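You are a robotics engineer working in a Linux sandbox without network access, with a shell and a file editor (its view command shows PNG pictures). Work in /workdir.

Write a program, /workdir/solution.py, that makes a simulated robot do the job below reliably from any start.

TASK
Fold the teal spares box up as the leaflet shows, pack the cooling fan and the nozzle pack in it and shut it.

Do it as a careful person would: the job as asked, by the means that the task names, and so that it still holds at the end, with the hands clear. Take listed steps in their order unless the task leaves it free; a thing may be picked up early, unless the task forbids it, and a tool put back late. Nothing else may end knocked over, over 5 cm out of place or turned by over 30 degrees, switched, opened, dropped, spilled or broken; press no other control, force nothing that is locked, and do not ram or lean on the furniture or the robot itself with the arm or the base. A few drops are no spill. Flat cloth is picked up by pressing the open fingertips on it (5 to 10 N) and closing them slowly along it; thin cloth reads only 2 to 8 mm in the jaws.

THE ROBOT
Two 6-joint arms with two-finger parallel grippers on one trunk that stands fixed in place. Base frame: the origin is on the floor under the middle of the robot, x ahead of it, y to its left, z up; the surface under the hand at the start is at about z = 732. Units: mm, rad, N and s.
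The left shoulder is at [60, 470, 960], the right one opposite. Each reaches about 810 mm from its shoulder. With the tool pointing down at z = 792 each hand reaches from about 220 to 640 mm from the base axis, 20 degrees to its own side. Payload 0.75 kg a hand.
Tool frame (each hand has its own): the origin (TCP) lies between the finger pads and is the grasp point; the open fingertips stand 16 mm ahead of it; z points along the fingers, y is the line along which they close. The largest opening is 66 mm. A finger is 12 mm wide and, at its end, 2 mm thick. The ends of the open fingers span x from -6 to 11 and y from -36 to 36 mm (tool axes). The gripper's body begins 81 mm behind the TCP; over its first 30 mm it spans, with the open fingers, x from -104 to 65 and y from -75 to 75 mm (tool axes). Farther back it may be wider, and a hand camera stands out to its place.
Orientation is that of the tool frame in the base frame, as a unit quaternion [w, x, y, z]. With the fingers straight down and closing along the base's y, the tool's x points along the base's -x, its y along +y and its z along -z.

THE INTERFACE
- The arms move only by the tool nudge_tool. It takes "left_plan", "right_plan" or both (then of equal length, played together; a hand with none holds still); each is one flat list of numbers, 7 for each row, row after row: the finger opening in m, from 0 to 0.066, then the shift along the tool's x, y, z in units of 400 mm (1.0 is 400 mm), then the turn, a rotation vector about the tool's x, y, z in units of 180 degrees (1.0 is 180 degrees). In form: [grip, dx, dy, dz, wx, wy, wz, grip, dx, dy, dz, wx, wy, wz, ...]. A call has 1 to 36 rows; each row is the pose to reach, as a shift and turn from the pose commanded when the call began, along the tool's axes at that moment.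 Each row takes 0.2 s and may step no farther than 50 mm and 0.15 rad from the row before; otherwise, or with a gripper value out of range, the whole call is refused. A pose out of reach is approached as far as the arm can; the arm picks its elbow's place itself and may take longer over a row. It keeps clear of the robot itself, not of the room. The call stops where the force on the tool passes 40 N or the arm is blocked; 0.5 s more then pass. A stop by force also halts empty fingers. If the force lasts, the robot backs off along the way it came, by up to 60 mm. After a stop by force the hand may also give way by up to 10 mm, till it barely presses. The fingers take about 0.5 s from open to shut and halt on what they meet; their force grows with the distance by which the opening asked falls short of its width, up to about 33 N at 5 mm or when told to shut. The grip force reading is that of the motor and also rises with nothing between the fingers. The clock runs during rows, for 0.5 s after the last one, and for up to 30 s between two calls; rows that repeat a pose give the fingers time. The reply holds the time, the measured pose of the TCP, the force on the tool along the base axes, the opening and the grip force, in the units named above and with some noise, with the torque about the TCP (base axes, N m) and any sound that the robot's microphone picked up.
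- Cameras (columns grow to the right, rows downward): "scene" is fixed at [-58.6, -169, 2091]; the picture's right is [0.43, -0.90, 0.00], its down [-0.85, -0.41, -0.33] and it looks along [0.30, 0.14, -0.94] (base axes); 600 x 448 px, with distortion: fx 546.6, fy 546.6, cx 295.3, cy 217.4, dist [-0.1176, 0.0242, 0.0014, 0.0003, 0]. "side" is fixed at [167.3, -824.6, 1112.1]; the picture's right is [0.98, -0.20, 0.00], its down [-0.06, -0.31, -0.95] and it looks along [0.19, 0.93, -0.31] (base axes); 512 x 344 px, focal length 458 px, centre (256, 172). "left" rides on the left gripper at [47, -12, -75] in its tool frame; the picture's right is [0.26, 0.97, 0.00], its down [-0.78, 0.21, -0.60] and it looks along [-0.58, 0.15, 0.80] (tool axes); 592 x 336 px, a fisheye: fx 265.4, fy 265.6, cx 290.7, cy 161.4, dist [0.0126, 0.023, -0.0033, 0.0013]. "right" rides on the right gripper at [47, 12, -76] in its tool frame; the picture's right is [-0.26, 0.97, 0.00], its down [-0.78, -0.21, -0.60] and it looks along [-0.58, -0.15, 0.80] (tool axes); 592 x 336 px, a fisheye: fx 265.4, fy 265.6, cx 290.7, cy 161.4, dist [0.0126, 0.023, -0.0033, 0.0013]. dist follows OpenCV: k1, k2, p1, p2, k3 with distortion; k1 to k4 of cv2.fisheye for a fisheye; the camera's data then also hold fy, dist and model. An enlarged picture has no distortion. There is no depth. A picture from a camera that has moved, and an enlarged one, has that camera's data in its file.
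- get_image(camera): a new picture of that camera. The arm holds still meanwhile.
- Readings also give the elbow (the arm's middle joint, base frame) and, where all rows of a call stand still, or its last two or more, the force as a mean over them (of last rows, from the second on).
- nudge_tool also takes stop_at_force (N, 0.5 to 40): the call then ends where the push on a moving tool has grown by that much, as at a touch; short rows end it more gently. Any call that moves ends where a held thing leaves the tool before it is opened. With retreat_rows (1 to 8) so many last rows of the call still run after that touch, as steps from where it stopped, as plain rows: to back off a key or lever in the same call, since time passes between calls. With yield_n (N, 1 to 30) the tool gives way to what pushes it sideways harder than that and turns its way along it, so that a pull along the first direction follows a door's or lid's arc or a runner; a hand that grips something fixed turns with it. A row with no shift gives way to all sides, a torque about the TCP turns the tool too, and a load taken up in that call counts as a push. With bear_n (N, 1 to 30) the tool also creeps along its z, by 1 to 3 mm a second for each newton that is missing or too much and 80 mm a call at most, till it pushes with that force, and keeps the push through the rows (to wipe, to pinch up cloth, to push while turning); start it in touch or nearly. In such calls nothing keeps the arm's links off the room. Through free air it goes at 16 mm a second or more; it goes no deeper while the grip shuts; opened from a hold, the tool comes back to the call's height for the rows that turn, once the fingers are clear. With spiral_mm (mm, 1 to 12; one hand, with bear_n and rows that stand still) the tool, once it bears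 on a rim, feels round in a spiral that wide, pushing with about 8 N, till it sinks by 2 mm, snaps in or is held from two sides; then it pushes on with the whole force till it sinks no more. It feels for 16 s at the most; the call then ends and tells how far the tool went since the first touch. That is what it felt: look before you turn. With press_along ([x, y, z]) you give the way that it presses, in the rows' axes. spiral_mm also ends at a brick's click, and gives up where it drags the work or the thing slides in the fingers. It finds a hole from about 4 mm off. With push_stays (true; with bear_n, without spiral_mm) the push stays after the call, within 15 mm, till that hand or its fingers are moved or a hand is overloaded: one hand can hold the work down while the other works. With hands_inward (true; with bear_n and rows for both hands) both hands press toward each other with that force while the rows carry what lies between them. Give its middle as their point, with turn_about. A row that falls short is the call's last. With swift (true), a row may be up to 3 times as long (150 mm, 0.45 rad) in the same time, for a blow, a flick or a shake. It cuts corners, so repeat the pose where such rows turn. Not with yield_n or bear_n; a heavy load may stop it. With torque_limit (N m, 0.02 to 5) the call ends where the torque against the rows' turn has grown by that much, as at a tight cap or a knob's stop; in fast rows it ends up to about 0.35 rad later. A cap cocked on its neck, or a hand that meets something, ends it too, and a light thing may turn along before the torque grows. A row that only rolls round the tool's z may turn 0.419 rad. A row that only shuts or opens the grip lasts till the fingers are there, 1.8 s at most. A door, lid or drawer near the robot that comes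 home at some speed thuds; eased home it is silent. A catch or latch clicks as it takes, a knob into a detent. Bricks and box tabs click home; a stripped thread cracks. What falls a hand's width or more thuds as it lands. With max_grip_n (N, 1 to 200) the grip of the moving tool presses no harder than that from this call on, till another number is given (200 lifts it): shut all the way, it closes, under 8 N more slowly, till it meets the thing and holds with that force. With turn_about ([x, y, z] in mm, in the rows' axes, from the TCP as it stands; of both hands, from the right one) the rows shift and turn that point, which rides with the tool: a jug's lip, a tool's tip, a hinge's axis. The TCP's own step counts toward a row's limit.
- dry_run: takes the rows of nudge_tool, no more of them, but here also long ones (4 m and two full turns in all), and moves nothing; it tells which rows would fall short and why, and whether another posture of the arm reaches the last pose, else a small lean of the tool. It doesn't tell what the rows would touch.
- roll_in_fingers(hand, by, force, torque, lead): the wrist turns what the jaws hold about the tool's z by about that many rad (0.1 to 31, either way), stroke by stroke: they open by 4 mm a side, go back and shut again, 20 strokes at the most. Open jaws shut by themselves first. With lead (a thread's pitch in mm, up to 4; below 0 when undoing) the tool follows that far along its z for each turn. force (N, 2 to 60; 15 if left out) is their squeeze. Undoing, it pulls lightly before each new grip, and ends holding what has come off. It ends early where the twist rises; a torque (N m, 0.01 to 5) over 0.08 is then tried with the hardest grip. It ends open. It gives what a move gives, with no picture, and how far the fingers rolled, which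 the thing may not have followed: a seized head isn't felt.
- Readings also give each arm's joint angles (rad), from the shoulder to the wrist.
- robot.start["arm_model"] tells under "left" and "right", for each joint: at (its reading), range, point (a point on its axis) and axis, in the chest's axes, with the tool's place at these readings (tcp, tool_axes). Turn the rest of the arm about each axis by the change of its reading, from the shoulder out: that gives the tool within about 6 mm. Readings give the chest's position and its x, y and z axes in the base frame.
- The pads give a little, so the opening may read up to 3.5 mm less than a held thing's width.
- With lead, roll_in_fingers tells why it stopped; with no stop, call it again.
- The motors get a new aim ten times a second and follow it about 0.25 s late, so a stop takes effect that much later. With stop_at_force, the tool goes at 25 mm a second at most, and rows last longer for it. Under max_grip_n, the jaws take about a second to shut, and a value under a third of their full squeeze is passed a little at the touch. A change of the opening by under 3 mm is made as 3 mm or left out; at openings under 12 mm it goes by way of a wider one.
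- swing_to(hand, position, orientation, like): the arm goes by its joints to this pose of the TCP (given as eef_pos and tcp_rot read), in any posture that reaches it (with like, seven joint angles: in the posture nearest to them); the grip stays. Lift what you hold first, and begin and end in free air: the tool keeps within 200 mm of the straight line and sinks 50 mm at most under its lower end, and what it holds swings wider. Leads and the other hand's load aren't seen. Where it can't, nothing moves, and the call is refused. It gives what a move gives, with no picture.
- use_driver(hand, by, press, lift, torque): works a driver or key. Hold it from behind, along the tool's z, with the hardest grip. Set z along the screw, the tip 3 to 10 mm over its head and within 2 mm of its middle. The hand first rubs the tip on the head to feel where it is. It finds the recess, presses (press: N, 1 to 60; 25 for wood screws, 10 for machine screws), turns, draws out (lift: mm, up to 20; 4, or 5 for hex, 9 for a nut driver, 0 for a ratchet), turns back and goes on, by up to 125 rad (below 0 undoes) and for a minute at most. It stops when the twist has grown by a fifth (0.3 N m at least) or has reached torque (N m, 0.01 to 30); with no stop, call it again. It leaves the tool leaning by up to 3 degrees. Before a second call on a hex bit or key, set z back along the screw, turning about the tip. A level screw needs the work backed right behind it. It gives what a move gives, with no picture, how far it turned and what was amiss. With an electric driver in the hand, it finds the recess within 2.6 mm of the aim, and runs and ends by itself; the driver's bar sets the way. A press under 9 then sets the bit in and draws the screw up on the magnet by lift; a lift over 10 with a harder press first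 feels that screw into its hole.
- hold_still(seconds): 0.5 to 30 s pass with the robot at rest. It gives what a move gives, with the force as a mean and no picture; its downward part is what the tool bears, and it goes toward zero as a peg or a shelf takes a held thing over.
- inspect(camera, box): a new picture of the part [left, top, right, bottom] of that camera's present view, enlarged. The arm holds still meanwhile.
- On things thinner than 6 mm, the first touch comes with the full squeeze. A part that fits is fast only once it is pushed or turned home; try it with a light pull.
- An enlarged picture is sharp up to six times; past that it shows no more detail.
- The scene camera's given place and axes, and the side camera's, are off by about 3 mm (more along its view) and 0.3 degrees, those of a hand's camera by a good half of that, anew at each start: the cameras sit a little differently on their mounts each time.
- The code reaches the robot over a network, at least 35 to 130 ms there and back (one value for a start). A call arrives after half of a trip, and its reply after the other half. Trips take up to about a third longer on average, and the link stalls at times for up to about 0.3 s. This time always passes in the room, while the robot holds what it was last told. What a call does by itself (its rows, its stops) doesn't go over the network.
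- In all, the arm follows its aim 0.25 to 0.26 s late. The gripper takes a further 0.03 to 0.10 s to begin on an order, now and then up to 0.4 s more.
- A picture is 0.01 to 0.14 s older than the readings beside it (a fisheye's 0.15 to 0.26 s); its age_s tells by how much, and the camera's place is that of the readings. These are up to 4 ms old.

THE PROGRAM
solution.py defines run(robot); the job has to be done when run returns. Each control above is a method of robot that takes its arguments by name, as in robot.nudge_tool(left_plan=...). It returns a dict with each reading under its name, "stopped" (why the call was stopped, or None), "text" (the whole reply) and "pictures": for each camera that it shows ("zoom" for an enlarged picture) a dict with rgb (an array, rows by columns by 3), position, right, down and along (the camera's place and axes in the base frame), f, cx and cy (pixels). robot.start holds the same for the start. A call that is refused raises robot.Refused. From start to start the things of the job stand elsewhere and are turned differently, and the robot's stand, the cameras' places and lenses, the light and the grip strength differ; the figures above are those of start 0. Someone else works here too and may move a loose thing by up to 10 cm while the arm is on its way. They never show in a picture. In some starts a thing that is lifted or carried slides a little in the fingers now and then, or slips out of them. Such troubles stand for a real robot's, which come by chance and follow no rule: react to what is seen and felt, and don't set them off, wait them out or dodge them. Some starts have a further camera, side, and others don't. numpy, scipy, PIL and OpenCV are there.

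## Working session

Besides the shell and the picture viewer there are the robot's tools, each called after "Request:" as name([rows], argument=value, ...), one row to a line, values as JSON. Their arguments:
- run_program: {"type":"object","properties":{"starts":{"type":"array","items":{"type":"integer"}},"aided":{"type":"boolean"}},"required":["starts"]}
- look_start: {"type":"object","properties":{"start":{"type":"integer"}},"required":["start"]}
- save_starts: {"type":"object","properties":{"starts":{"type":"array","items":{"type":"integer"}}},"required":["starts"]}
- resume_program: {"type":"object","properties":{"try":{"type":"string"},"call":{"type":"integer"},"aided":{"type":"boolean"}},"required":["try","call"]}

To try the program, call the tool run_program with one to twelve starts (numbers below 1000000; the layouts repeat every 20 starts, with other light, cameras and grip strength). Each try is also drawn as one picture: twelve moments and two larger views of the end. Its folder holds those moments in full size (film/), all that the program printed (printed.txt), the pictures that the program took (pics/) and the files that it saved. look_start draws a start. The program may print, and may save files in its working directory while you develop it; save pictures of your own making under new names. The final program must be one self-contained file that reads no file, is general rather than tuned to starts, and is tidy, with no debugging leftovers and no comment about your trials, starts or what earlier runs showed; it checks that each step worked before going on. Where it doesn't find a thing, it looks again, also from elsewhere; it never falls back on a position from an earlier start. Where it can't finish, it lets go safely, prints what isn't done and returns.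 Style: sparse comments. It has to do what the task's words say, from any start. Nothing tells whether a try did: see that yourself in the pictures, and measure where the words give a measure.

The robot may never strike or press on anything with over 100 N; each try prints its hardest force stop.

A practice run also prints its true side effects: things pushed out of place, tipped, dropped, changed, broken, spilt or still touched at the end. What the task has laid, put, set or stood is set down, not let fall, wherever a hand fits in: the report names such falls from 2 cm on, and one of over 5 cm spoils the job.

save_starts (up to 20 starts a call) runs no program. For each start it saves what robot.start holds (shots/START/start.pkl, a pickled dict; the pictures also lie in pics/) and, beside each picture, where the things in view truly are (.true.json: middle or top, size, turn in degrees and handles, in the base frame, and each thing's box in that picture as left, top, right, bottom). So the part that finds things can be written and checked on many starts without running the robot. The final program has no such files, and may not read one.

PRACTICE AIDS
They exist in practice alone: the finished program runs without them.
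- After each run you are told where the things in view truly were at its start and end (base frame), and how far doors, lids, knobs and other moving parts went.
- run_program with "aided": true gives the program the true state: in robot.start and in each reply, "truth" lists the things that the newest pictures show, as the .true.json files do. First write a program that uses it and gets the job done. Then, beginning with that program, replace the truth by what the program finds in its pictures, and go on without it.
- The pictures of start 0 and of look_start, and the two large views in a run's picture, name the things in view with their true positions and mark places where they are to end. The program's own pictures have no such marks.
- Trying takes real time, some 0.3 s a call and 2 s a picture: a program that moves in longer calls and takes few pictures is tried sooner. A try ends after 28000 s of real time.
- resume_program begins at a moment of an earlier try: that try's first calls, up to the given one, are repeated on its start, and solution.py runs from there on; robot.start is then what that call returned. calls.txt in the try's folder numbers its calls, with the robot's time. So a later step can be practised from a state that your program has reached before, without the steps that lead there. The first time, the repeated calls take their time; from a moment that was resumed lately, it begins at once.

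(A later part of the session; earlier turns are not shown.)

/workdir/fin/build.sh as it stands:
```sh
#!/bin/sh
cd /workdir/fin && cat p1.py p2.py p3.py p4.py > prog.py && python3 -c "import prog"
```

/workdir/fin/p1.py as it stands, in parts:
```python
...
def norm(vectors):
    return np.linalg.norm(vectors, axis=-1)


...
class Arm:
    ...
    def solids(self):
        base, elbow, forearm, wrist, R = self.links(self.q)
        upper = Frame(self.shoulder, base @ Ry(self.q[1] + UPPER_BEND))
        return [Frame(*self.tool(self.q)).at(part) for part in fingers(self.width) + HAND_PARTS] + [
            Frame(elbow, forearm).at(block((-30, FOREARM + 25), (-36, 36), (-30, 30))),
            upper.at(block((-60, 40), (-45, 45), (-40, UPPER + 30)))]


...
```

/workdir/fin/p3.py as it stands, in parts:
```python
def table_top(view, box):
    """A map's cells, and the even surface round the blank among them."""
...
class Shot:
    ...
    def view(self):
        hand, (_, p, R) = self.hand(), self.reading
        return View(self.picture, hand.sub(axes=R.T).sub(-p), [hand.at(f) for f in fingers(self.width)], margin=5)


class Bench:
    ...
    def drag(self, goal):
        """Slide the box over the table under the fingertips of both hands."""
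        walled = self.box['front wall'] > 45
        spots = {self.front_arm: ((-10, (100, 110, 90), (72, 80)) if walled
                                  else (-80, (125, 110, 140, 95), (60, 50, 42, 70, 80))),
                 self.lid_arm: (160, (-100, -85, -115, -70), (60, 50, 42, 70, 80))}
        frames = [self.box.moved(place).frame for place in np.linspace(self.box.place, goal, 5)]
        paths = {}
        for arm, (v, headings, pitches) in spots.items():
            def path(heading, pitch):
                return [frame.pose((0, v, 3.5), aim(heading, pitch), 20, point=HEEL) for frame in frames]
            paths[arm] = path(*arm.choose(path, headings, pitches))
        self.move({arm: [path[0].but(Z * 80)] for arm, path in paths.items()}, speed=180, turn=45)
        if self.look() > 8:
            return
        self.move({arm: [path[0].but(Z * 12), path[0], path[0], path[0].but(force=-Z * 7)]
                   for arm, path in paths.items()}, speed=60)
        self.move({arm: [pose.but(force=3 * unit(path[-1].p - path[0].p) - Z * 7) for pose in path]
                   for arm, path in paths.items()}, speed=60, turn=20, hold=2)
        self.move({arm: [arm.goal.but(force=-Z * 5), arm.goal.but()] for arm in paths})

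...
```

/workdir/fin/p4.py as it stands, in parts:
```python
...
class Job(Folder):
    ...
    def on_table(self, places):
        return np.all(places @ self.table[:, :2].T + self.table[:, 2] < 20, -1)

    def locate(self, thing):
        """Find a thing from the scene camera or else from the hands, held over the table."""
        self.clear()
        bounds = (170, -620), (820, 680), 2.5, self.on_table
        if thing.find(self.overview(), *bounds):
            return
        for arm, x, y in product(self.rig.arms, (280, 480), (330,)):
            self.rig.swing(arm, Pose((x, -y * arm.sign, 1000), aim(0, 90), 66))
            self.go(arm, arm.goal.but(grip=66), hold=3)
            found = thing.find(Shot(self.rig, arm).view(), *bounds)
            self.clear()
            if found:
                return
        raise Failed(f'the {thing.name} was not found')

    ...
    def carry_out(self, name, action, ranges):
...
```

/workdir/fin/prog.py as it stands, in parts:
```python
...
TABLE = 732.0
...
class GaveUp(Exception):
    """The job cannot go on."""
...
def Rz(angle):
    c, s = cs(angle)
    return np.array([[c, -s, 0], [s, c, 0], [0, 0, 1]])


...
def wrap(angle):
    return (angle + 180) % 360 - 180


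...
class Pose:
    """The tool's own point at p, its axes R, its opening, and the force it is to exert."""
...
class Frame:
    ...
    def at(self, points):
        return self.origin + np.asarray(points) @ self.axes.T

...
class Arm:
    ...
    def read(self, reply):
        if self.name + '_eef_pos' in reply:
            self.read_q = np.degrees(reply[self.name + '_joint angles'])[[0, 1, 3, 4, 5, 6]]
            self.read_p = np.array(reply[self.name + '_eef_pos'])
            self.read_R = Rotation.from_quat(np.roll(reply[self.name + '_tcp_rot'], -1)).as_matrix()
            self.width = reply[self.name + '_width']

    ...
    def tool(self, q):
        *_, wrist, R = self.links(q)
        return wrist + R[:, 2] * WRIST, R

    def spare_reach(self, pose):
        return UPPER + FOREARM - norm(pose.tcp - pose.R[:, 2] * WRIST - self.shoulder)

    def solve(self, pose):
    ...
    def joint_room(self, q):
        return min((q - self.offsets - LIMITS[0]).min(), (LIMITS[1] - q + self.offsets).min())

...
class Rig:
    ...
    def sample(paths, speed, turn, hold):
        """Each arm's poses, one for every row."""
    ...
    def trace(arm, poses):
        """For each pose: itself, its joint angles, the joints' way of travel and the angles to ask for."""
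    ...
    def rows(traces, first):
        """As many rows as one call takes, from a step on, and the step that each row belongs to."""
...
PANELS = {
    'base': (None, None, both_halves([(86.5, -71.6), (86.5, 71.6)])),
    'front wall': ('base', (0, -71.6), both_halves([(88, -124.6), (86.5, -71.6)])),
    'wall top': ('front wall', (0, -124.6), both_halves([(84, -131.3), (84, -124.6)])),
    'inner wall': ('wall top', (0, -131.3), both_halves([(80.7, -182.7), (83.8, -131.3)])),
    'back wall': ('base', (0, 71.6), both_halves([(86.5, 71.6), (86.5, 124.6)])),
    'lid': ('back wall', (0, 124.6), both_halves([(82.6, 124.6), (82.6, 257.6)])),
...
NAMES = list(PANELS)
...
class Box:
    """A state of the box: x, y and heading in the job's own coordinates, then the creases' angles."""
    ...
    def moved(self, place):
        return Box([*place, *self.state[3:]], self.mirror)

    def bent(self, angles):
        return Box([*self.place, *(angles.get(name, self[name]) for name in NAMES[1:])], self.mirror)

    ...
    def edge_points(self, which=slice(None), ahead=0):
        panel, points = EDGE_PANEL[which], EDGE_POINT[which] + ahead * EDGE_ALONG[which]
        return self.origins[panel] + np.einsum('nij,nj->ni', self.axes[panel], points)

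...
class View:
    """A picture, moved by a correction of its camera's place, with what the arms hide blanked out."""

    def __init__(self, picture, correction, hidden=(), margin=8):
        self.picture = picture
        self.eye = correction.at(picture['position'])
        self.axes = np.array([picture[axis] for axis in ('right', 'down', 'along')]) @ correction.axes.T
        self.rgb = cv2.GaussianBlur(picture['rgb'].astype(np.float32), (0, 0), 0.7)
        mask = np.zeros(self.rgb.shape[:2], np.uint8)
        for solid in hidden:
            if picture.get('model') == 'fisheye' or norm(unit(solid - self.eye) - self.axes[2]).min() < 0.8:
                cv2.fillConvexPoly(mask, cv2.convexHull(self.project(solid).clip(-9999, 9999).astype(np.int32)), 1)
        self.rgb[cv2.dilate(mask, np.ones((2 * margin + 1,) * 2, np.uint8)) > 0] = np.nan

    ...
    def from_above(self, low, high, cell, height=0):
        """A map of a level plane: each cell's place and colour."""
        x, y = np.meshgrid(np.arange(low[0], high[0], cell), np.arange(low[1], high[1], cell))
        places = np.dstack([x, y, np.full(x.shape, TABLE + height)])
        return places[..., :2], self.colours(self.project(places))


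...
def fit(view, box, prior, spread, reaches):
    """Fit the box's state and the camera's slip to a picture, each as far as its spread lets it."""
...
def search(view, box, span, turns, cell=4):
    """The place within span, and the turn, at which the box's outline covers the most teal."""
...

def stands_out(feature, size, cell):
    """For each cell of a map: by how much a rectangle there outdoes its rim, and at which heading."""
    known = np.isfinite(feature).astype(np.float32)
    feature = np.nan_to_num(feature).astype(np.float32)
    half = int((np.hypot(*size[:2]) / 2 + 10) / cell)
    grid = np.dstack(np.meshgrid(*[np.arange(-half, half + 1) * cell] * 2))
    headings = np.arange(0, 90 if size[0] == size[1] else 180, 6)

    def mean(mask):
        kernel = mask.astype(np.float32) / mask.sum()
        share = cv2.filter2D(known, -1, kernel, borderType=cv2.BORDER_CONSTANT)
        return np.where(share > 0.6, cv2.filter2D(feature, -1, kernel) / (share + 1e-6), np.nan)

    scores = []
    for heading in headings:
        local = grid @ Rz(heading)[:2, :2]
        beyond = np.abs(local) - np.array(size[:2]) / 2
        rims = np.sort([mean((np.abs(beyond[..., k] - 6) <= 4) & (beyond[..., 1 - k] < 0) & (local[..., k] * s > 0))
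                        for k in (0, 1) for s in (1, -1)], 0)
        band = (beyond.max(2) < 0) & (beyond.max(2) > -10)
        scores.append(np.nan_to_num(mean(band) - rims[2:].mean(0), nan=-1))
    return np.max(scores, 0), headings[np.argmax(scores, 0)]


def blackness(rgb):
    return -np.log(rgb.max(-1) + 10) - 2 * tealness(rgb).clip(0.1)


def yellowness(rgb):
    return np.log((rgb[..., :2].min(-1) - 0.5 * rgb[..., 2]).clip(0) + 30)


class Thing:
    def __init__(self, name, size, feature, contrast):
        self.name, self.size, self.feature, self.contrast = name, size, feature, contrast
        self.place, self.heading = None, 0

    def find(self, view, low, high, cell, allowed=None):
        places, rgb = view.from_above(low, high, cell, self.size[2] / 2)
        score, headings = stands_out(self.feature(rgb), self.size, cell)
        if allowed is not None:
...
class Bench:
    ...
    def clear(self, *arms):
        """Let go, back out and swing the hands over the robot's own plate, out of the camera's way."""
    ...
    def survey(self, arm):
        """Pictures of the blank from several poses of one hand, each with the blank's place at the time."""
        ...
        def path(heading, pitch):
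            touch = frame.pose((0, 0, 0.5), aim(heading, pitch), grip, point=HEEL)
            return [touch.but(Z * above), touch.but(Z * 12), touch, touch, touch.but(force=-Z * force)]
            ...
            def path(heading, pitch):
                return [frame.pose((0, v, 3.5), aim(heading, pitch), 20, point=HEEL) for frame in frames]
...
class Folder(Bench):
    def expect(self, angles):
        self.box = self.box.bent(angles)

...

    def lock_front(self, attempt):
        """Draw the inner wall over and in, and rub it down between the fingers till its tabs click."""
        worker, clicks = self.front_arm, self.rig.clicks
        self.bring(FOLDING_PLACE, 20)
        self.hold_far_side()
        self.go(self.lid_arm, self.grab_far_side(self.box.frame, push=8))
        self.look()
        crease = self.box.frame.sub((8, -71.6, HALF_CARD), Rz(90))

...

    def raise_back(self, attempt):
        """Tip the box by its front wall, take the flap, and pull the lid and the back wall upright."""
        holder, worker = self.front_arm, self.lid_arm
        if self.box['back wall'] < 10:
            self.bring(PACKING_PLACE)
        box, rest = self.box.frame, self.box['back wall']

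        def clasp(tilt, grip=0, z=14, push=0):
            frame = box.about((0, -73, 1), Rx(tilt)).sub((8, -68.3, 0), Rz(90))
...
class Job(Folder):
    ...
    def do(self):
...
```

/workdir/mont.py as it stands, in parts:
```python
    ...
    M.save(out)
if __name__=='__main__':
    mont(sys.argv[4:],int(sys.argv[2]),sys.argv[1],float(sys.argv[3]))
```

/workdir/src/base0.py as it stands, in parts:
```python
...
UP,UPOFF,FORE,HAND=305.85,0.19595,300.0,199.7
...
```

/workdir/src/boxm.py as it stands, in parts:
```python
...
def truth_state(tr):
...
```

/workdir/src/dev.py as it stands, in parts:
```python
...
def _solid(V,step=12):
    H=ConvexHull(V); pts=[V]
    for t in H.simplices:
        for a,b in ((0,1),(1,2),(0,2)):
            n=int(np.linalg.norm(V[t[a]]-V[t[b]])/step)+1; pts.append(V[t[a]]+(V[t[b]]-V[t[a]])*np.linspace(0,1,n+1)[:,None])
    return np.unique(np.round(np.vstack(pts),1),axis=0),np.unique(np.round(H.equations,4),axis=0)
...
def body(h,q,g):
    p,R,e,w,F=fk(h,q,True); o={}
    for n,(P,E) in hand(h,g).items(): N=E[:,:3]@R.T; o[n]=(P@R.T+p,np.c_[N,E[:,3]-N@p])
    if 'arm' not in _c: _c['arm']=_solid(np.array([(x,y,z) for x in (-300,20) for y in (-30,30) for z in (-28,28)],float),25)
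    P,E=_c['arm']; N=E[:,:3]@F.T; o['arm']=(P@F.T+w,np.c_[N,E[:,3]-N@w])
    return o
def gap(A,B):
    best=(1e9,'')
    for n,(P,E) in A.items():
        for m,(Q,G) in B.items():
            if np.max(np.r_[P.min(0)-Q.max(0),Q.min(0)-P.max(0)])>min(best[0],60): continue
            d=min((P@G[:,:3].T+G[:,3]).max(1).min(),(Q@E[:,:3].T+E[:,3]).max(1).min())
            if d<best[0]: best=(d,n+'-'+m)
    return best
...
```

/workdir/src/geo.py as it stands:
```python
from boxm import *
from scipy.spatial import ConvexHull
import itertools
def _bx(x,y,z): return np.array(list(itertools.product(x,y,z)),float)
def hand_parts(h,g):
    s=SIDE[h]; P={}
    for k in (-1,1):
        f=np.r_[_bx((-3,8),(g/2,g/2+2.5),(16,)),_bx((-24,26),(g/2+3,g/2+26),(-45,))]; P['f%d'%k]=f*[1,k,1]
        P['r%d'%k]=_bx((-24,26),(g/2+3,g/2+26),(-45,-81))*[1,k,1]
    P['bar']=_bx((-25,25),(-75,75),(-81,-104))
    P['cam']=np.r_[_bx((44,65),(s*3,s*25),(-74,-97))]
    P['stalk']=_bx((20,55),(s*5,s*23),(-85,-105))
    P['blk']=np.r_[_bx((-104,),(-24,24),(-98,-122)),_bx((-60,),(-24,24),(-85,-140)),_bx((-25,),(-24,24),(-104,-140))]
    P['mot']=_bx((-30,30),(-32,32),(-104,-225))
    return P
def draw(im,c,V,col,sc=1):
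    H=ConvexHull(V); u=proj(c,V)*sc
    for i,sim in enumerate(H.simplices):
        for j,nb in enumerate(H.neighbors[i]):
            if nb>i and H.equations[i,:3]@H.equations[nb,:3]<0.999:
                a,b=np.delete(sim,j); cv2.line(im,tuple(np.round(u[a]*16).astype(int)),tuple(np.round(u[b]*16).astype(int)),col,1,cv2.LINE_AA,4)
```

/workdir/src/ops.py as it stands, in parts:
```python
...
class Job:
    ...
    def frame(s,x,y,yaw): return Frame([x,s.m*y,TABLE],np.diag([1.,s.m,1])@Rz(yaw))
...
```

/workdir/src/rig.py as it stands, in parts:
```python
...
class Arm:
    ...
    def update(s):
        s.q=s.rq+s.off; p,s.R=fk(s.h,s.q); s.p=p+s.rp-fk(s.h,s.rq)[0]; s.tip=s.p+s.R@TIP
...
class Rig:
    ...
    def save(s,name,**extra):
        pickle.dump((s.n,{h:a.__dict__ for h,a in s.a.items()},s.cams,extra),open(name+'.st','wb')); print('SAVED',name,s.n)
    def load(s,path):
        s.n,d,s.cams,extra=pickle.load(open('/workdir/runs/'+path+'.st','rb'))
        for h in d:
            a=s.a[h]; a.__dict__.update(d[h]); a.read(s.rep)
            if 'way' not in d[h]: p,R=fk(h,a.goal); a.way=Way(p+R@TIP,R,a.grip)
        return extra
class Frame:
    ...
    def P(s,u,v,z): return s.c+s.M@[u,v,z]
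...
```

```bash
cd /workdir/fin && cat > chk.py <<'E'
import sys,pickle,traceback; sys.path[:0]=['/workdir/fin','/workdir/src']
import numpy as np, prog as P
from prog import Z,TABLE,norm
from dev import body,gap,_solid
np.set_printoptions(precision=1,suppress=True,linewidth=200)
_c={}
def boxbody(box):
    o={}
    for n,org,R in zip(P.NAMES,box.origins,box.axes):
        if n not in _c: _c[n]=_solid(np.array([(u,v,z) for u,v in P.PANELS[n][2] for z in (-1.5,1.5)],float),8)
        V,E=_c[n]; N=E[:,:3]@R.T; o[n]=(V@R.T+org,np.c_[N,E[:,3]-N@org])
    return o
def where():
    f=[x for x in traceback.extract_stack() if x.filename.endswith('prog.py') and x.name not in ('go','move','call','<dictcomp>','trace')]
    return '/'.join(f'{x.name}:{x.lineno}' for x in f[-2:])
def check(rig,tr,box,out=print):
    n=len(next(iter(tr.values()))); w={}; bb=boxbody(box) if box is not None else None
    def up(k,v,what=''):
        if v<w.get(k,(1e9,))[0]: w[k]=(v,what)
    for k in sorted({*range(0,n,2),n-1}):
        bd={}
        for a in rig.arms:
            pose,q=tr[a][k][:2] if a in tr else (a.goal,a.goal_q); bd[a.name]=b=body(a.name,np.radians(q),max(pose.grip,0))
            if a not in tr: continue
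            up('reach',a.spare_reach(pose),a.name); up('lim',a.joint_room(q),str(q.round())); up('q5',abs(q[4]))
            for nm,(V,E) in b.items():
                up('plate',np.maximum(V[:,0]-178,V[:,2]-833).min(),nm); up('leaf',((595-V[:,0])*0.82+(V[:,2]-732)*0.57).min(),nm)
                if nm[0]!='f': up('table',V[:,2].min()-732,nm)
            if bb: up('box',*gap({m:v for m,v in b.items() if m[0]!='f'},bb))
        up('hands',*gap(bd['left'],bd['right']))
    lim=dict(reach=12,lim=5,q5=12,plate=18,leaf=10,table=15,hands=15,box=6)
    bad={k:f'{v[0]:.0f} {v[1]}' for k,v in w.items() if v[0]<lim[k]}
    if bad: out('TIGHT',where(),bad)
E
cat > dryrun.py <<'E'
from chk import *
import json,glob
from boxm import truth_state
def start_truth(k):
    tr={}
    for f in glob.glob(f'/workdir/shots/{k}/pics/*.true.json'):
        d=json.load(open(f)); d=d if isinstance(d,list) else d.get('things',d)
        for t in d: tr[t['name']]=t
    return tr
class DryRig(P.Rig):
    time=0; calls=0; do_check=True
    def put(s,a,q,pose):
        a.read_q=q; a.read_p,a.read_R=a.tool(q); a.goal,a.goal_q=pose,q; a.order=(a.read_p,a.read_R); a.width=pose.grip
        if pose.grip<1:
            w=where(); a.width=8.5 if 'raise_back' in w and a is s.job.front_arm else s.job.held if 'carry' in w else 2
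            if 'lock_front' in w and a is s.job.front_arm: s.clicks+=1
    def swing(s,a,pose):
        q=a.solve(pose); tr=[(P.Pose(*a.tool(x),pose.grip,point=(0,0,0)),x) for x in np.linspace(a.goal_q,q,16)]
        if s.do_check and s.job.box is not None: check(s,{a:tr},s.job.box)
        s.put(a,q,pose); s.time+=2; s.calls+=1
    def move(s,paths,speed=100,turn=30,hold=1,**kw):
        tr={a:s.trace(a,p) for a,p in s.sample(paths,speed,turn,hold).items()}; s.rows(tr,0)
        if s.do_check: check(s,tr,s.job.box)
        for a,L in tr.items(): s.put(a,L[-1][1],L[-1][0])
        s.time+=len(L)*0.2+0.6; s.calls+=1
    def wait(s,t): s.time+=t
class DryJob(P.Job):
    looks=0
    def __init__(s,k):
        class R: start=pickle.load(open(f'/workdir/shots/{k}/start.pkl','rb'))
        P.Rig,old=DryRig,P.Rig; super().__init__(R); P.Rig=old; s.rig.job=s; s.tr=tr=start_truth(k); pose,_=truth_state(list(tr.values()))
        m=-1 if abs(P.wrap(pose[2]))<90 else 1; s.b0=P.Box(np.r_[pose[0],m*pose[1],pose[2]%360 if m>0 else P.wrap(-pose[2])+180,np.zeros(14)],m)
        for t in s.things: t.place=np.array([*tr[t.name]['centre'][:2],732.]); t.heading=tr[t.name]['yaw']; t.find=lambda *a:True
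    def prepare(s):
        s.clear(); s.box=s.b0; s.front_arm,s.lid_arm=s.rig.arms[::s.box.mirror]
        for a in s.rig.arms: s.survey(a)
    def overview(s,*a): s.looks+=1
    def look(s,*unknown):
        s.looks+=1
        E={'side':82,'ear':95,'wing':92,'flap':56}
        for n in unknown:
            if n.split()[-1] in E: s.expect({n:E[n.split()[-1]]})
            if n=='flap': s.expect({'back wall':32})
        return 0
    def drag(s,goal): super().drag(goal); s.box=s.box.moved(goal)
    def carry(s,thing,*a): s.held=39; print('carry',thing.name,thing.place,a[0]); super().carry(thing,*a)
    def set_aside(s,thing): s.carry(thing,np.array([580,-300*s.box.mirror,732.]),(0,),(85,75,65,55),25)
class FakeShot:
    def __init__(s,*a): pass
    def view(s): pass
if __name__=='__main__':
    P.Shot=FakeShot
    for k in map(int,sys.argv[1:]):
        j=DryJob(k); print('== start',k,j.b0.place); j.do(); print('time',j.rig.time,'calls',j.rig.calls,'looks',j.looks)
E
time python3 dryrun.py 12
```

```text
== start 12 [382.6  12.5 165.8]
carry nozzle pack [ 529. -314.  732.] [ 580. -300.  732.]
TIGHT make_room:1282/carry:1252 {'leaf': '5 blk'}
TIGHT make_room:1282/carry:1254 {'leaf': '5 blk'}
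TIGHT fold_side:892/press:836 {'box': '6 r-1-far back ear'}
TIGHT carry_out:1321/clear:716 {'box': '6 r-1-far back ear'}
TIGHT carry_out:1316/fold_ear:953 {'box': '6 r1-far front ear'}
TIGHT carry_out:1316/fold_ear:953 {'box': '4 r-1-near front ear'}
TIGHT carry_out:1316/fold_ear:955 {'box': '5 r-1-near front ear'}
TIGHT carry_out:1316/fold_ear:953 {'box': '4 r-1-far back ear'}
TIGHT carry_out:1316/fold_ear:955 {'box': '5 r-1-far back ear'}
TIGHT carry_out:1316/fold_ear:953 {'hands': '14 blk-blk'}
TIGHT carry_out:1316/lock_front:1014 {'box': '1 r1-inner wall'}
TIGHT carry_out:1316/lock_front:1015 {'box': '-11 r1-inner wall'}
TIGHT carry_out:1316/lock_front:1016 {'box': '-11 bar-inner wall'}
TIGHT carry_out:1316/lock_front:1017 {'box': '-11 bar-inner wall'}
TIGHT carry_out:1316/lock_front:1018 {'box': '-9 bar-inner wall'}
TIGHT carry_out:1316/lock_front:1024 {'box': '5 r1-front wall'}
TIGHT carry_out:1316/lock_front:1025 {'box': '6 r1-front wall'}
TIGHT carry_out:1316/lock_front:1027 {'box': '-2 r-1-inner wall'}
TIGHT carry_out:1316/lock_front:1028 {'box': '0 r1-front wall'}
TIGHT bring:866/drag:851 {'hands': '4 blk-blk'}
TIGHT bring:866/drag:854 {'hands': '4 blk-blk'}
TIGHT bring:866/drag:856 {'hands': '3 blk-blk'}
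TIGHT bring:866/drag:858 {'hands': '4 blk-blk'}
TIGHT bring:867/clear:716 {'hands': '13 blk-blk'}
TIGHT carry_out:1316/raise_back:1063 {'box': '1 r-1-wall top'}
TIGHT carry_out:1316/raise_back:1066 {'q5': '10 ', 'box': '1 r-1-wall top'}
TIGHT carry_out:1316/raise_back:1074 {'q5': '11 ', 'box': '1 r-1-wall top'}
TIGHT carry_out:1321/clear:716 {'box': '4 r-1-inner wall'}
TIGHT carry_out:1316/fold_wing:1122 {'box': '4 r-1-flap'}
TIGHT carry_out:1316/fold_wing:1123 {'box': '3 r-1-flap'}
TIGHT carry_out:1316/fold_wing:1125 {'box': '5 r-1-flap'}
TIGHT carry_out:1316/fold_wing:1122 {'box': '4 r-1-flap'}
TIGHT carry_out:1316/fold_wing:1123 {'box': '3 r-1-flap'}
TIGHT carry_out:1316/fold_wing:1125 {'box': '5 r-1-flap'}
carry cooling fan [305. 317. 732.] [442.  25. 735.]
TIGHT pack:1291/clear:716 {'reach': '7 left'}
TIGHT pack:1291/clear:717 {'reach': '7 left'}
carry nozzle pack [ 580. -300.  732.] [382. -15. 735.]
TIGHT pack:1290/carry:1245 {'leaf': '-11 f-1'}
TIGHT pack:1290/carry:1246 {'leaf': '-6 f-1'}
TIGHT carry_out:1316/shut:1169 {'box': '4 r-1-flap'}
TIGHT carry_out:1316/shut:1171 {'box': '-11 bar-flap'}
TIGHT carry_out:1316/shut:1172 {'box': '5 bar-flap'}
TIGHT carry_out:1316/shut:1183 {'box': '6 r1-lid'}
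The box is folded, packed and shut.
time 682.600000000001 calls 249 looks 60
real	0m18.538s
user	0m18.568s
sys	0m0.099s
```

```bash
cd /workdir/fin && sed -i 's/self.lid_arm: (160, (-100/self.lid_arm: (160 + 30 * walled, (-100/' p3.py && ./build.sh && cat > t1.py <<'E'
from dryrun import *
import time,cv2
from PIL import Image
ims=[]
for k in range(20):
    j=DryJob(k); b0=j.b0
    view=P.View(j.scene,j.correction,[s for a in j.rig.arms for s in a.solids()])
    t=time.time(); box=P.search(view,P.Box(np.r_[450,50,np.zeros(15)],1),280,range(0,360,3)); t1=time.time()-t
    x,y,h=box.place
    if abs(P.wrap(h))<90: box=P.Box(np.r_[x,-y,P.wrap(-h)+180,box.state[3:]],-1)
    t=time.time(); b,slip,sup=P.fit(view,box,np.r_[box.state,np.zeros(6)],np.r_[50,50,20,np.zeros(14),P.CAMERA_SPREAD],(6,3,3)); t2=time.time()-t
    places,top=P.table_top(view,b); j.table=P.ConvexHull(np.r_[places[top],b.edge_points()[:,:2]]).equations
    o=[]; t=time.time()
    pl,rgb=view.from_above((170,-620),(820,680),2.5); im=np.nan_to_num(rgb).astype(np.uint8); im[top]=im[top]*0.6+(0,0,100); im[~j.on_table(places)]//=2
    for th in P.Job(type('R',(),{'start':pickle.load(open(f'/workdir/shots/{k}/start.pkl','rb'))})).things:
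        pl,rgb=view.from_above((170,-620),(820,680),2.5,10); sc,hd=P.stands_out(th.feature(rgb),th.size,2.5); sc[~j.on_table(pl)]=-1
        true=np.array(j.tr[th.name]['centre'][:2]); near=norm(pl-true)<25; b_=np.unravel_index(np.where(near,sc,-2).argmax(),sc.shape); f_=np.unravel_index(np.where(near,-2,sc).argmax(),sc.shape)
        per=90 if th.size[0]==40 else 180
        o+=[f'{sc[b_]:.2f}',pl[b_]-true,round((hd[b_]-j.tr[th.name]['yaw']+per/2)%per-per/2),f'false {sc[f_]:.2f}',pl[f_],'|']
        cv2.circle(im,(int(f_[1]),int(f_[0])),8,(255,0,0))
    print(k,box.place-b0.place,b.place-b0.place,f'{sup:.2f} t {t1:.1f} {t2:.1f} {time.time()-t:.1f}',*o)
    ims.append(cv2.resize(np.ascontiguousarray(im.transpose(1,0,2)[::-1,::-1]),None,fx=.6,fy=.6))
Image.fromarray(np.vstack([np.hstack(ims[i:i+5]) for i in range(0,20,5)])).save('/workdir/v/a.png')
E
python3 t1.py
```

```text
0 [2.4 2.1 0.3] [ 2.7  2.  -0.1] 0.94 t 0.5 0.2 5.8 0.32 [-11. -19.] -28 false 0.45 [197.5  77.5] | -1.00 [ -7.5 -23. ] -48 false 0.31 [225.  20.] |
1 [ 1.7  4.3 -1.1] [ 1.6  5.1 -0.2] 0.95 t 0.6 0.2 5.5 0.40 [8.  7.5] 42 false 0.30 [ 787.5 -275. ] | 0.41 [-0.5  0.5] 1 false 0.22 [290.  137.5] |
2 [ 5.3  1.5 -2. ] [ 7.   2.3 -0.2] 0.93 t 0.6 0.2 6.2 -1.00 [ -6. -24.] -13 false 0.29 [ 792.5 -322.5] | -1.00 [ -6.5 -24. ] 29 false 0.28 [777.5 202.5] |
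3 [-4.4  0.3  0.3] [-0.6  3.8 -0.2] 0.93 t 0.6 0.2 5.9 -1.00 [ -8.5 -22.5] -2 false 0.89 [195. 110.] | -1.00 [ -4.5 -24. ] -40 false 0.21 [267.5  82.5] |
4 [-9.2 -2.5  0.1] [-7.9  0.7 -0.4] 0.96 t 0.7 0.2 6.1 -1.00 [ -7.  -23.5] -6 false 0.89 [192.5  82.5] | 0.41 [-13.   -4.5] -3 false 0.32 [227.5 117.5] |
5 [ 3.7 -4.3  0.3] [ 1.  -4.6  0.1] 0.88 t 0.6 0.2 6.1 -1.00 [ -7.  -23.5] 39 false 0.28 [ 792.5 -365. ] | 0.40 [4.5 0.5] 2 false 0.21 [400. -25.] |
6 [-0.7  2.5  0.9] [ 2.5 -0.9 -0.2] 0.92 t 0.7 0.2 6.2 0.76 [-1.5  2.5] -3 false 0.74 [195.   57.5] | -1.00 [ -6.5 -23.5] 84 false 0.30 [710.  197.5] |
7 [8.2 0.3 0.4] [6.3 3.7 0.2] 0.91 t 0.6 0.2 6.0 0.25 [-18.  -1.] -3 false 0.21 [432.5 175. ] | -1.00 [ -7.5 -23. ] -72 false 0.18 [402.5 305. ] |
8 [5.  0.4 1.5] [9.6 2.3 0.1] 0.80 t 0.7 0.1 5.9 -1.00 [-10.  -22.5] -16 false 0.27 [ 787.5 -375. ] | 0.46 [8.  0.5] -1 false 0.23 [647.5 215. ] |
9 [-5.9  0.7 -0.1] [-3.7  0.2  0.2] 0.93 t 0.6 0.2 6.0 -1.00 [ -6.5 -24. ] 4 false 0.29 [ 792.5 -367.5] | 0.37 [-0.5 -4.5] -1 false 0.27 [762.5 235. ] |
10 [-2.1  3.8  0.8] [ 0.1  6.4 -0.4] 0.91 t 0.6 0.2 6.0 -1.00 [ -9.5 -22.5] -19 false 0.30 [ 787.5 -325. ] | 0.18 [9.5 3. ] 31 false 0.28 [272.5 250. ] |
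11 [ 4.5  2.  -1.6] [ 5.7 -0.3 -0.1] 0.95 t 0.7 0.2 5.9 0.70 [5.5 0.5] -2 false 0.27 [ 792.5 -330. ] | 0.37 [ 1.5 -4. ] -1 false 0.38 [625.  20.] |
12 [ 3.4  1.5 -0.8] [ 1.   1.3 -0. ] 0.93 t 0.6 0.2 5.8 0.79 [0. 3.] 4 false 0.64 [ 195.  -147.5] | -1.00 [ -6.5 -23.5] -52 false 0.26 [ 220.  -232.5] |
13 [-3.   0.8  1.2] [-2.1  0.1  0.3] 0.94 t 0.6 0.2 5.8 0.69 [-2.  0.] -17 false 0.30 [317.5 -55. ] | 0.36 [-1.5 -3.5] 1 false 0.23 [ 770. -165.] |
14 [ 0.7  2.2 -1.4] [-2.6 -2.   0.1] 0.90 t 0.6 0.2 5.7 -1.00 [ -4.5 -24. ] 3 false 0.34 [ 792.5 -372.5] | 0.39 [ 2.5 -1. ] 9 false 0.25 [335.  167.5] |
15 [-5.6 -3.8  0.8] [ 2.  -1.6 -0.6] 0.93 t 0.6 0.2 5.9 0.46 [-5.5  2. ] 8 false 0.29 [ 792.5 -362.5] | -1.00 [ -4.  -24.5] 0 false 0.24 [617.5 147.5] |
16 [ 3.4 -2.8 -1.3] [ 1.6 -3.4  0.5] 0.93 t 0.6 0.2 5.9 0.12 [ -5.5 -16.5] -36 false 0.33 [ 792.5 -367.5] | -1.00 [ -9.  -22.5] 56 false 0.14 [712.5 232.5] |
17 [0.  5.3 1. ] [ 4.4  4.8 -0.1] 0.89 t 0.6 0.2 6.0 0.20 [ 2. -1.] 1 false 0.43 [790.  492.5] | 0.27 [2. 2.] -3 false 0.23 [730.   -7.5] |
18 [ 0.7 -3.7  0.7] [0.8 1.6 0.2] 0.94 t 0.6 0.2 6.0 -1.00 [ -3.  -24.5] -10 false 0.41 [ 792.5 -367.5] | 0.17 [0.5 0.5] -13 false 0.31 [300.  85.] |
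19 [ 7.  10.1 -0.5] [ 2.8 -0.8  0.1] 0.96 t 0.6 0.2 6.1 -1.00 [ -6.5 -23.5] 28 false 0.41 [ 792.5 -317.5] | 0.43 [7.5 6.5] 1 false 0.27 [287.5 -32.5] |
```

View /workdir/v/a.png

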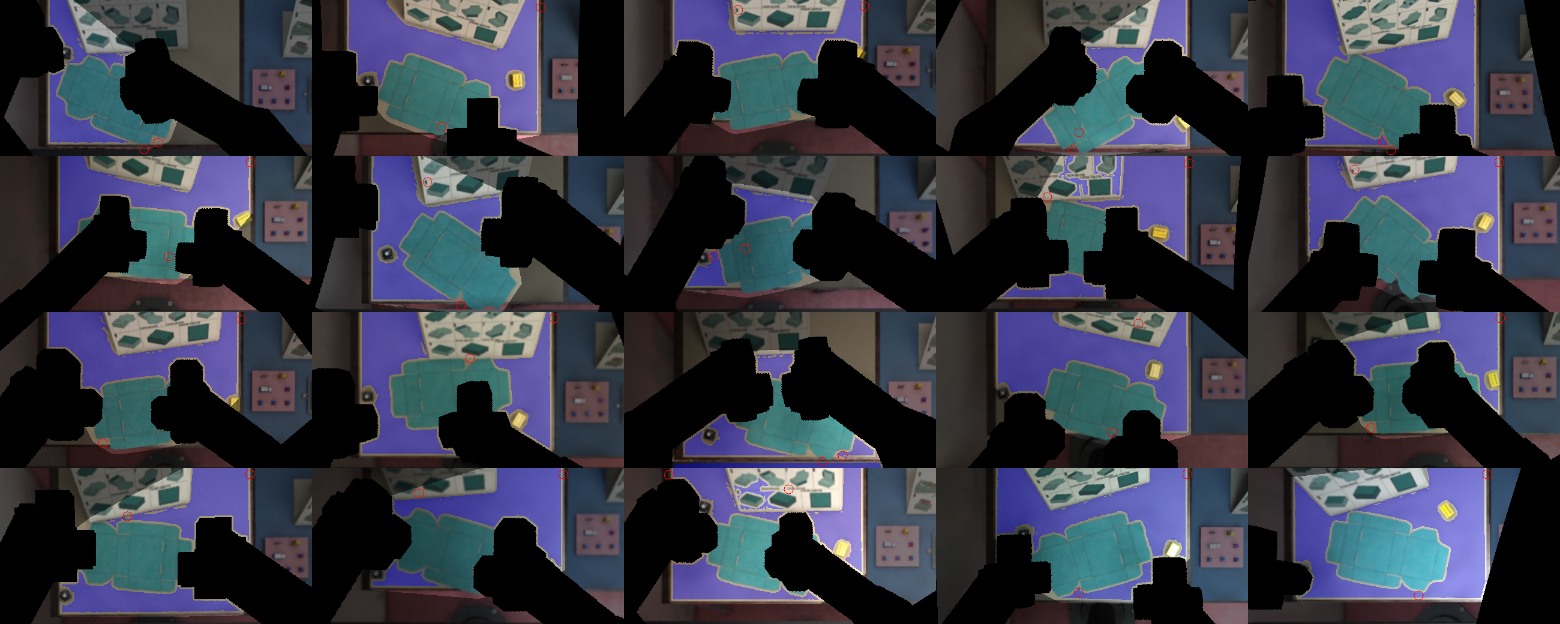

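```bash
cd /workdir/fin && python3 - <<'E'
s=open('p2.py').read()
a=s.index("def stands_out"); 
s=s[:a]+'''def stands_out(feature, size, cell):
    """For each cell of a map: by how much a rectangle there outdoes all four rims, and at which heading."""
    layers = np.dstack([np.nan_to_num(feature), np.isfinite(feature)]).astype(np.float32)
    half = int((np.hypot(*size[:2]) / 2 + 10) / cell)
    grid = np.dstack(np.meshgrid(*[np.arange(-half, half + 1) * cell] * 2))
    headings = np.arange(0, 90 if size[0] == size[1] else 180, 3 * cell)

    def mean(mask):
        total, share = cv2.split(cv2.filter2D(layers, -1, mask / mask.sum(), borderType=cv2.BORDER_CONSTANT))
        return np.where(share > 0.5, total / (share + 1e-6), np.nan)

    scores = []
    for heading in headings:
        local = grid @ Rz(heading)[:2, :2]
        beyond = np.abs(local) - np.array(size[:2]) / 2
        rims = [mean((np.abs(beyond[..., k] - 6) <= 4.5) & (beyond[..., 1 - k] < 0) & (local[..., k] * side > 0))
                for k in (0, 1) for side in (1, -1)]
        band = mean(np.abs(beyond.max(2) + 5) < 5)
        scores.append(np.nan_to_num(band - 0.8 * np.max(rims, 0) - 0.2 * np.median(rims, 0), nan=-1))
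    return np.max(scores, 0), headings[np.argmax(scores, 0)]


def blackness(rgb):
    return -np.log(rgb.max(-1) + 10) - 1.5 * np.clip(np.ptp(rgb, axis=-1) / (rgb.mean(-1) + 12), 0.1, 0.35)


def yellowness(rgb):
    return np.log((rgb[..., :2].min(-1) - 0.5 * rgb[..., 2]).clip(0) + 30)


class Thing:
    def __init__(self, name, size, feature, contrast):
        self.name, self.size, self.feature, self.contrast = name, size, feature, contrast
        self.place, self.heading = None, 0

    def find(self, view, low, high, cell, allowed=None):
        places, rgb = view.from_above(low, high, cell, self.size[2] / 2)
        score, headings = stands_out(self.feature(rgb), self.size, cell)
        if allowed is not None:
            score[~allowed(places)] = -1
        best = np.unravel_index(score.argmax(), score.shape)
        if score[best] > self.contrast:
            self.place, self.heading = np.array([*places[best], TABLE]), headings[best]
        return score[best] > self.contrast


'''
s=s.replace("hidden=(), margin=8):","hidden=()):")
s=s.replace("cv2.dilate(mask, np.ones((2 * margin + 1,) * 2, np.uint8))","cv2.dilate(mask, np.ones((7, 7), np.uint8))")
open('p2.py','w').write(s)
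s=open('p3.py').read().replace(", margin=5)",")"); open('p3.py','w').write(s)
s=open('p4.py').read().replace("bounds = (170, -620), (820, 680), 2.5, self.on_table","bounds = (190, -620), (820, 680), 3, self.on_table"); open('p4.py','w').write(s)
E
./build.sh; cat > live.py <<'E'
import sys,pickle,time,os; sys.path[:0]=['/workdir/fin','/workdir/src']
import numpy as np, prog as P
from prog import Z,TABLE,norm
from boxm import truth_state
from chk import where
from PIL import Image
LOG=open('log.txt','w')
def log(*a): print(*a,file=LOG,flush=True)
def true_box(truth,mirror,last):
    pose,ang=truth_state(truth)
    sw={'r':'near','l':'far'} if mirror>0 else {'l':'near','r':'far'}
    N={'front':'front wall','top':'wall top','inner':'inner wall','back':'back wall','lid':'lid','flap':'flap'}; S={'side':'side','bear':'back ear','fear':'front ear','wing':'wing'}
    A={N.get(k) or f'{sw[k[0]]} {S[k[1:]]}':v for k,v in ang.items()}
    b=(last if last is not None else P.Box(np.zeros(17),mirror)).bent(A)
    if pose is not None: b=b.moved([pose[0],mirror*pose[1],pose[2]%360 if mirror>0 else P.wrap(-pose[2])+180])
    return b
SH={n:''.join(w[0] for w in n.split()) if ' ' in n else n for n in P.NAMES}
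class LiveRig(P.Rig):
    n=0; truth=None; job=None; told=None; tb=None
    def call(s,control,**kw):
        rep=super().call(control,**kw); s.n+=1; s.rep=rep; s.truth=rep.get('truth',s.truth)
        note=[l for l in rep['text'].split('\n') if l.startswith(('stopped','heard')) or 'out of reach' in l]
        if note: log('   NOTE',s.n,where(),note)
        j=s.job
        if s.truth and j.box is not None: s.tb=true_box(s.truth,j.box.mirror,s.tb)
        if control=='nudge_tool': s.force={a:np.array(rep[a.name+'_force']) for a in s.arms}
        return rep
    def move(s,paths,**kw):
        try: super().move(paths,**kw)
        finally:
            j=s.job
            if j.box is not None and hasattr(s,'force'):
                L=j.box.frame.axes.T; i=lambda v:str(np.round(v).astype(int).tolist()).replace(' ',''); o=''
                if s.tb is not None:
                    old=s.told if s.told is not None else s.tb; ch={SH[n]:round(s.tb[n]) for n in P.NAMES[1:] if abs(s.tb[n]-old[n])>1.5}
                    tilt={t['name']:t for t in s.truth}.get('teal spares box',{}).get('tilt')
                    s.told=old.bent({n:s.tb[n] for n in P.NAMES[1:] if SH[n] in ch}); o=f'{s.tb.place} {tilt or ""} '+' '.join(f'{k}={v}' for k,v in ch.items())
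                e=lambda a:P.Frame(*a.tool(a.q)).at(a.goal.point)-a.goal.p
                log('  ',s.n,where().split('/')[-1],o,*[f"{'F' if a is j.front_arm else 'B'}{'*' if a in paths else ''} e{i(L@e(a))} f{i(L@s.force[a])} w{a.width:.0f}" for a in (j.front_arm,j.lid_arm) if j.parked.get(a) is not a.order])
class LiveJob(P.Job):
    keep=True
    def __init__(s,robot):
        P.Rig,old=LiveRig,P.Rig; super().__init__(robot); P.Rig=old; s.rig.job=s; s.rig.truth=robot.start.get('truth'); s.t0=time.time()
        shot=P.Shot; job=s
        class Shot(shot):
            def __init__(x,rig,arm):
                super().__init__(rig,arm); job.dump('h',dict(picture=x.picture,arm=arm.name,reading=x.reading,width=x.width,offsets=arm.offsets,mount=arm.mount))
        P.Shot=Shot
    def dump(s,kind,d):
        if s.keep: pickle.dump(dict(d,truth=s.rig.truth,tb=s.rig.tb,box=s.box,where=where(),loose=set(s.loose),unknown=getattr(s,'unknown',())),open(f'{kind}{s.rig.n:03d}.pkl','wb'))
    def overview(s,*a):
        v=super().overview(*a); s.dump('s',dict(picture=v.picture,correction=s.correction,solids=[x for a in s.rig.arms for x in a.solids()])); return v
    def refine(s,*a):
        r=super().refine(*a); s.support=r[0]; return r
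    def look(s,*unknown):
        s.unknown=unknown; t=time.process_time(); r=super().look(*unknown); tb=s.rig.tb; s.unknown=()
        log('LOOK',s.rig.n,where(),s.box.place,f'sup {s.support:.2f} moved {r:.1f} cpu {time.process_time()-t:.1f}',{SH[n]:round(s.box[n]) for n in unknown},
            *(('ERR',s.box.place-tb.place,{SH[n]:round(s.box[n]-tb[n]) for n in P.NAMES[1:] if abs(s.box[n]-tb[n])>2.5}) if tb is not None else ()))
        return r
    def calibrate(s):
        super().calibrate()
        for a in s.rig.arms: log('CAL',a.name,a.offsets,a.mount)
    def carry(s,thing,*a):
        T={t['name']:t for t in s.rig.truth or []}.get(thing.name); log('CARRY',thing.name,thing.place,thing.heading,T and (T['centre'],T['yaw']),'to',a[0]); super().carry(thing,*a)
    def state(s):
        return dict(n=s.rig.n,arms=[a.__dict__ for a in s.rig.arms],clicks=s.rig.clicks,tb=s.rig.tb,things=[(t.place,t.heading) for t in s.things],
                    job={k:getattr(s,k) for k in ('scene','correction','box','loose','table')},parked=[s.parked.get(a) is a.order for a in s.rig.arms])
    def load(s,path):
        d=pickle.load(open('/workdir/runs/'+path+'.st','rb')); s.rig.n=d['n']; s.rig.clicks=d['clicks']; s.rig.tb=d['tb']; s.__dict__.update(d['job'])
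        for a,x,p in zip(s.rig.arms,d['arms'],d['parked']):
            a.__dict__.update(x)
            if p: s.parked[a]=a.order
        for t,(p,h) in zip(s.things,d['things']): t.place,t.heading=p,h
        s.front_arm,s.lid_arm=s.rig.arms[::s.box.mirror]
    def play(s,first=0,last=99,resume=None,strict=False):
        steps=s.steps(); k=first
        try:
            if resume: s.load(f'{resume}/st{first}')
            else: s.prepare()
            for k in range(first,min(last+1,len(steps))):
                pickle.dump(s.state(),open(f'st{k}.st','wb')); log('STEP',k,steps[k][0],'call',s.rig.n,'real',round(time.time()-s.t0))
                name,action,ranges=steps[k]
                def act(attempt):
                    if attempt: log('RETRY',k,attempt)
                    if attempt>=(strict or 9): raise P.GaveUp('strict')
                    try: action(attempt)
                    except P.Failed as f: log('FAILED',f); raise
                s.carry_out(name,act,ranges)
            pickle.dump(s.state(),open(f'st{k+1}.st','wb')); log('STEP',k+1,'end call',s.rig.n); print('done up to',k,'real',round(time.time()-s.t0))
        except (P.Failed,P.GaveUp) as e: print('GAVE UP at',k,e); log('GAVE UP',e)
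E
cat > /workdir/solution.py <<'E'
import sys; sys.path.insert(0,'/workdir/fin')
from live import *
def run(robot):
    LiveJob(robot).play(0,3,strict=2)
E
```

```text
(no output)
```

Request:
run_program(starts=[6], aided=true)

```text
start 6: the program ran to its end; ended at 229 s after 125 calls; force stops 0; side effects: none; picture: runs/044_start6/film.png
truly, at the start (base frame, mm): teal spares box middle [407.0, 112.0, 733.0], turned 146.0 degrees; cooling fan middle [409.0, 360.0, 742.0], turned 99.0 degrees; teal spares box inside top [406.0, 110.0, 735.0], turned 146.0 degrees; nozzle pack middle [479.0, -149.0, 741.0], turned -84.0 degrees; teal spares box left lid wing middle [383.0, -107.0, 733.0], turned to 0.0 degrees (shut 90.0, open 0.0); teal spares box lid middle [300.0, -47.0, 733.0], turned to -0.0 degrees (shut 90.0, open 0.0); teal spares box back wall middle [352.0, 30.0, 733.0], turned to -0.0 degrees (shut 90.0, open 0.0); teal spares box left back ear middle [446.0, -32.0, 733.0], turned to 0.0 degrees (shut 90.0, open 0.0); teal spares box lid flap middle [251.0, -121.0, 733.0], turned to 0.0 degrees (shut 90.0, open 0.0); teal spares box right lid wing middle [214.0, 7.0, 733.0], turned to 0.0 degrees (shut 90.0, open 0.0); teal spares box right back ear middle [258.0, 94.0, 733.0], turned to 0.0 degrees (shut 90.0, open 0.0); teal spares box left side middle [501.0, 48.0, 733.0], turned to -0.0 degrees (shut 90.0, open 0.0); teal spares box right front ear middle [367.0, 256.0, 733.0], turned to -0.0 degrees (shut 90.0, open 0.0); teal spares box inner wall middle [495.0, 242.0, 733.0], turned to -0.0 degrees (shut 90.0, open 0.0); teal spares box wall top middle [478.0, 218.0, 733.0], turned to -0.0 degrees (shut 90.0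, open 0.0); teal spares box front wall middle [461.0, 193.0, 733.0], turned to -0.0 degrees (shut 90.0, open 0.0)
truly, at the end (base frame, mm): teal spares box middle [411.0, 27.0, 733.0], turned 157.0 degrees; cooling fan middle [409.0, 360.0, 742.0], turned 99.0 degrees; teal spares box inside top [410.0, 25.0, 735.0], turned 157.0 degrees; nozzle pack middle [558.0, -302.0, 741.0], turned -179.0 degrees; teal spares box right lid wing middle [242.0, -113.0, 734.0], turned to 0.2 degrees (shut 90.0, open 0.0); teal spares box lid flap middle [303.0, -231.0, 734.0], turned to 0.1 degrees (shut 90.0, open 0.0); teal spares box right back ear middle [290.0, -28.0, 760.0], turned to -0.5 degrees (shut 90.0, open 0.0); teal spares box lid middle [337.0, -150.0, 734.0], turned to -0.0 degrees (shut 90.0, open 0.0); teal spares box right side middle [328.0, 62.0, 760.0], turned to 82.9 degrees (shut 90.0, open 0.0); teal spares box right front ear middle [365.0, 152.0, 760.0], turned to -0.5 degrees (shut 90.0, open 0.0); teal spares box back wall middle [373.0, -64.0, 734.0], turned to 0.0 degrees (shut 90.0, open 0.0); teal spares box left lid wing middle [430.0, -192.0, 734.0], turned to 0.1 degrees (shut 90.0, open 0.0); stepper driver middle [390.0, -455.0, 752.0], turned -90.0 degrees; teal spares box left back ear middle [457.0, -98.0, 760.0], turned to -0.6 degrees (shut 90.0, open 0.0)
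truly, parts that move: teal spares box left lid wing turns from 90 (shut) to 0 (open) degrees: 0 at the start, 0 to 0.1 on the way, 0.1 at the end; teal spares box lid turns from 90 (shut) to 0 (open) degrees: -0 at the start, -0.3 to -0 on the way, -0 at the end; teal spares box back wall turns from 90 (shut) to 0 (open) degrees: -0 at the start, -0 to 0.2 on the way, 0 at the end; teal spares box left back ear turns from 90 (shut) to 0 (open) degrees: 0 at the start, -8.3 to 0 on the way, -0.6 at the end; teal spares box lid flap turns from 90 (shut) to 0 (open) degrees: 0 at the start, 0 to 0.1 on the way, 0.1 at the end; teal spares box right lid wing turns from 90 (shut) to 0 (open) degrees: 0 at the start, 0 to 0.2 on the way, 0.2 at the end; teal spares box right back ear turns from 90 (shut) to 0 (open) degrees: 0 at the start, -12.4 to 0.1 on the way, -0.5 at the end; teal spares box left side turns from 90 (shut) to 0 (open) degrees: -0 at the start, -0 to 138.7 on the way, 81.3 at the end
done up to 3 real 228
```

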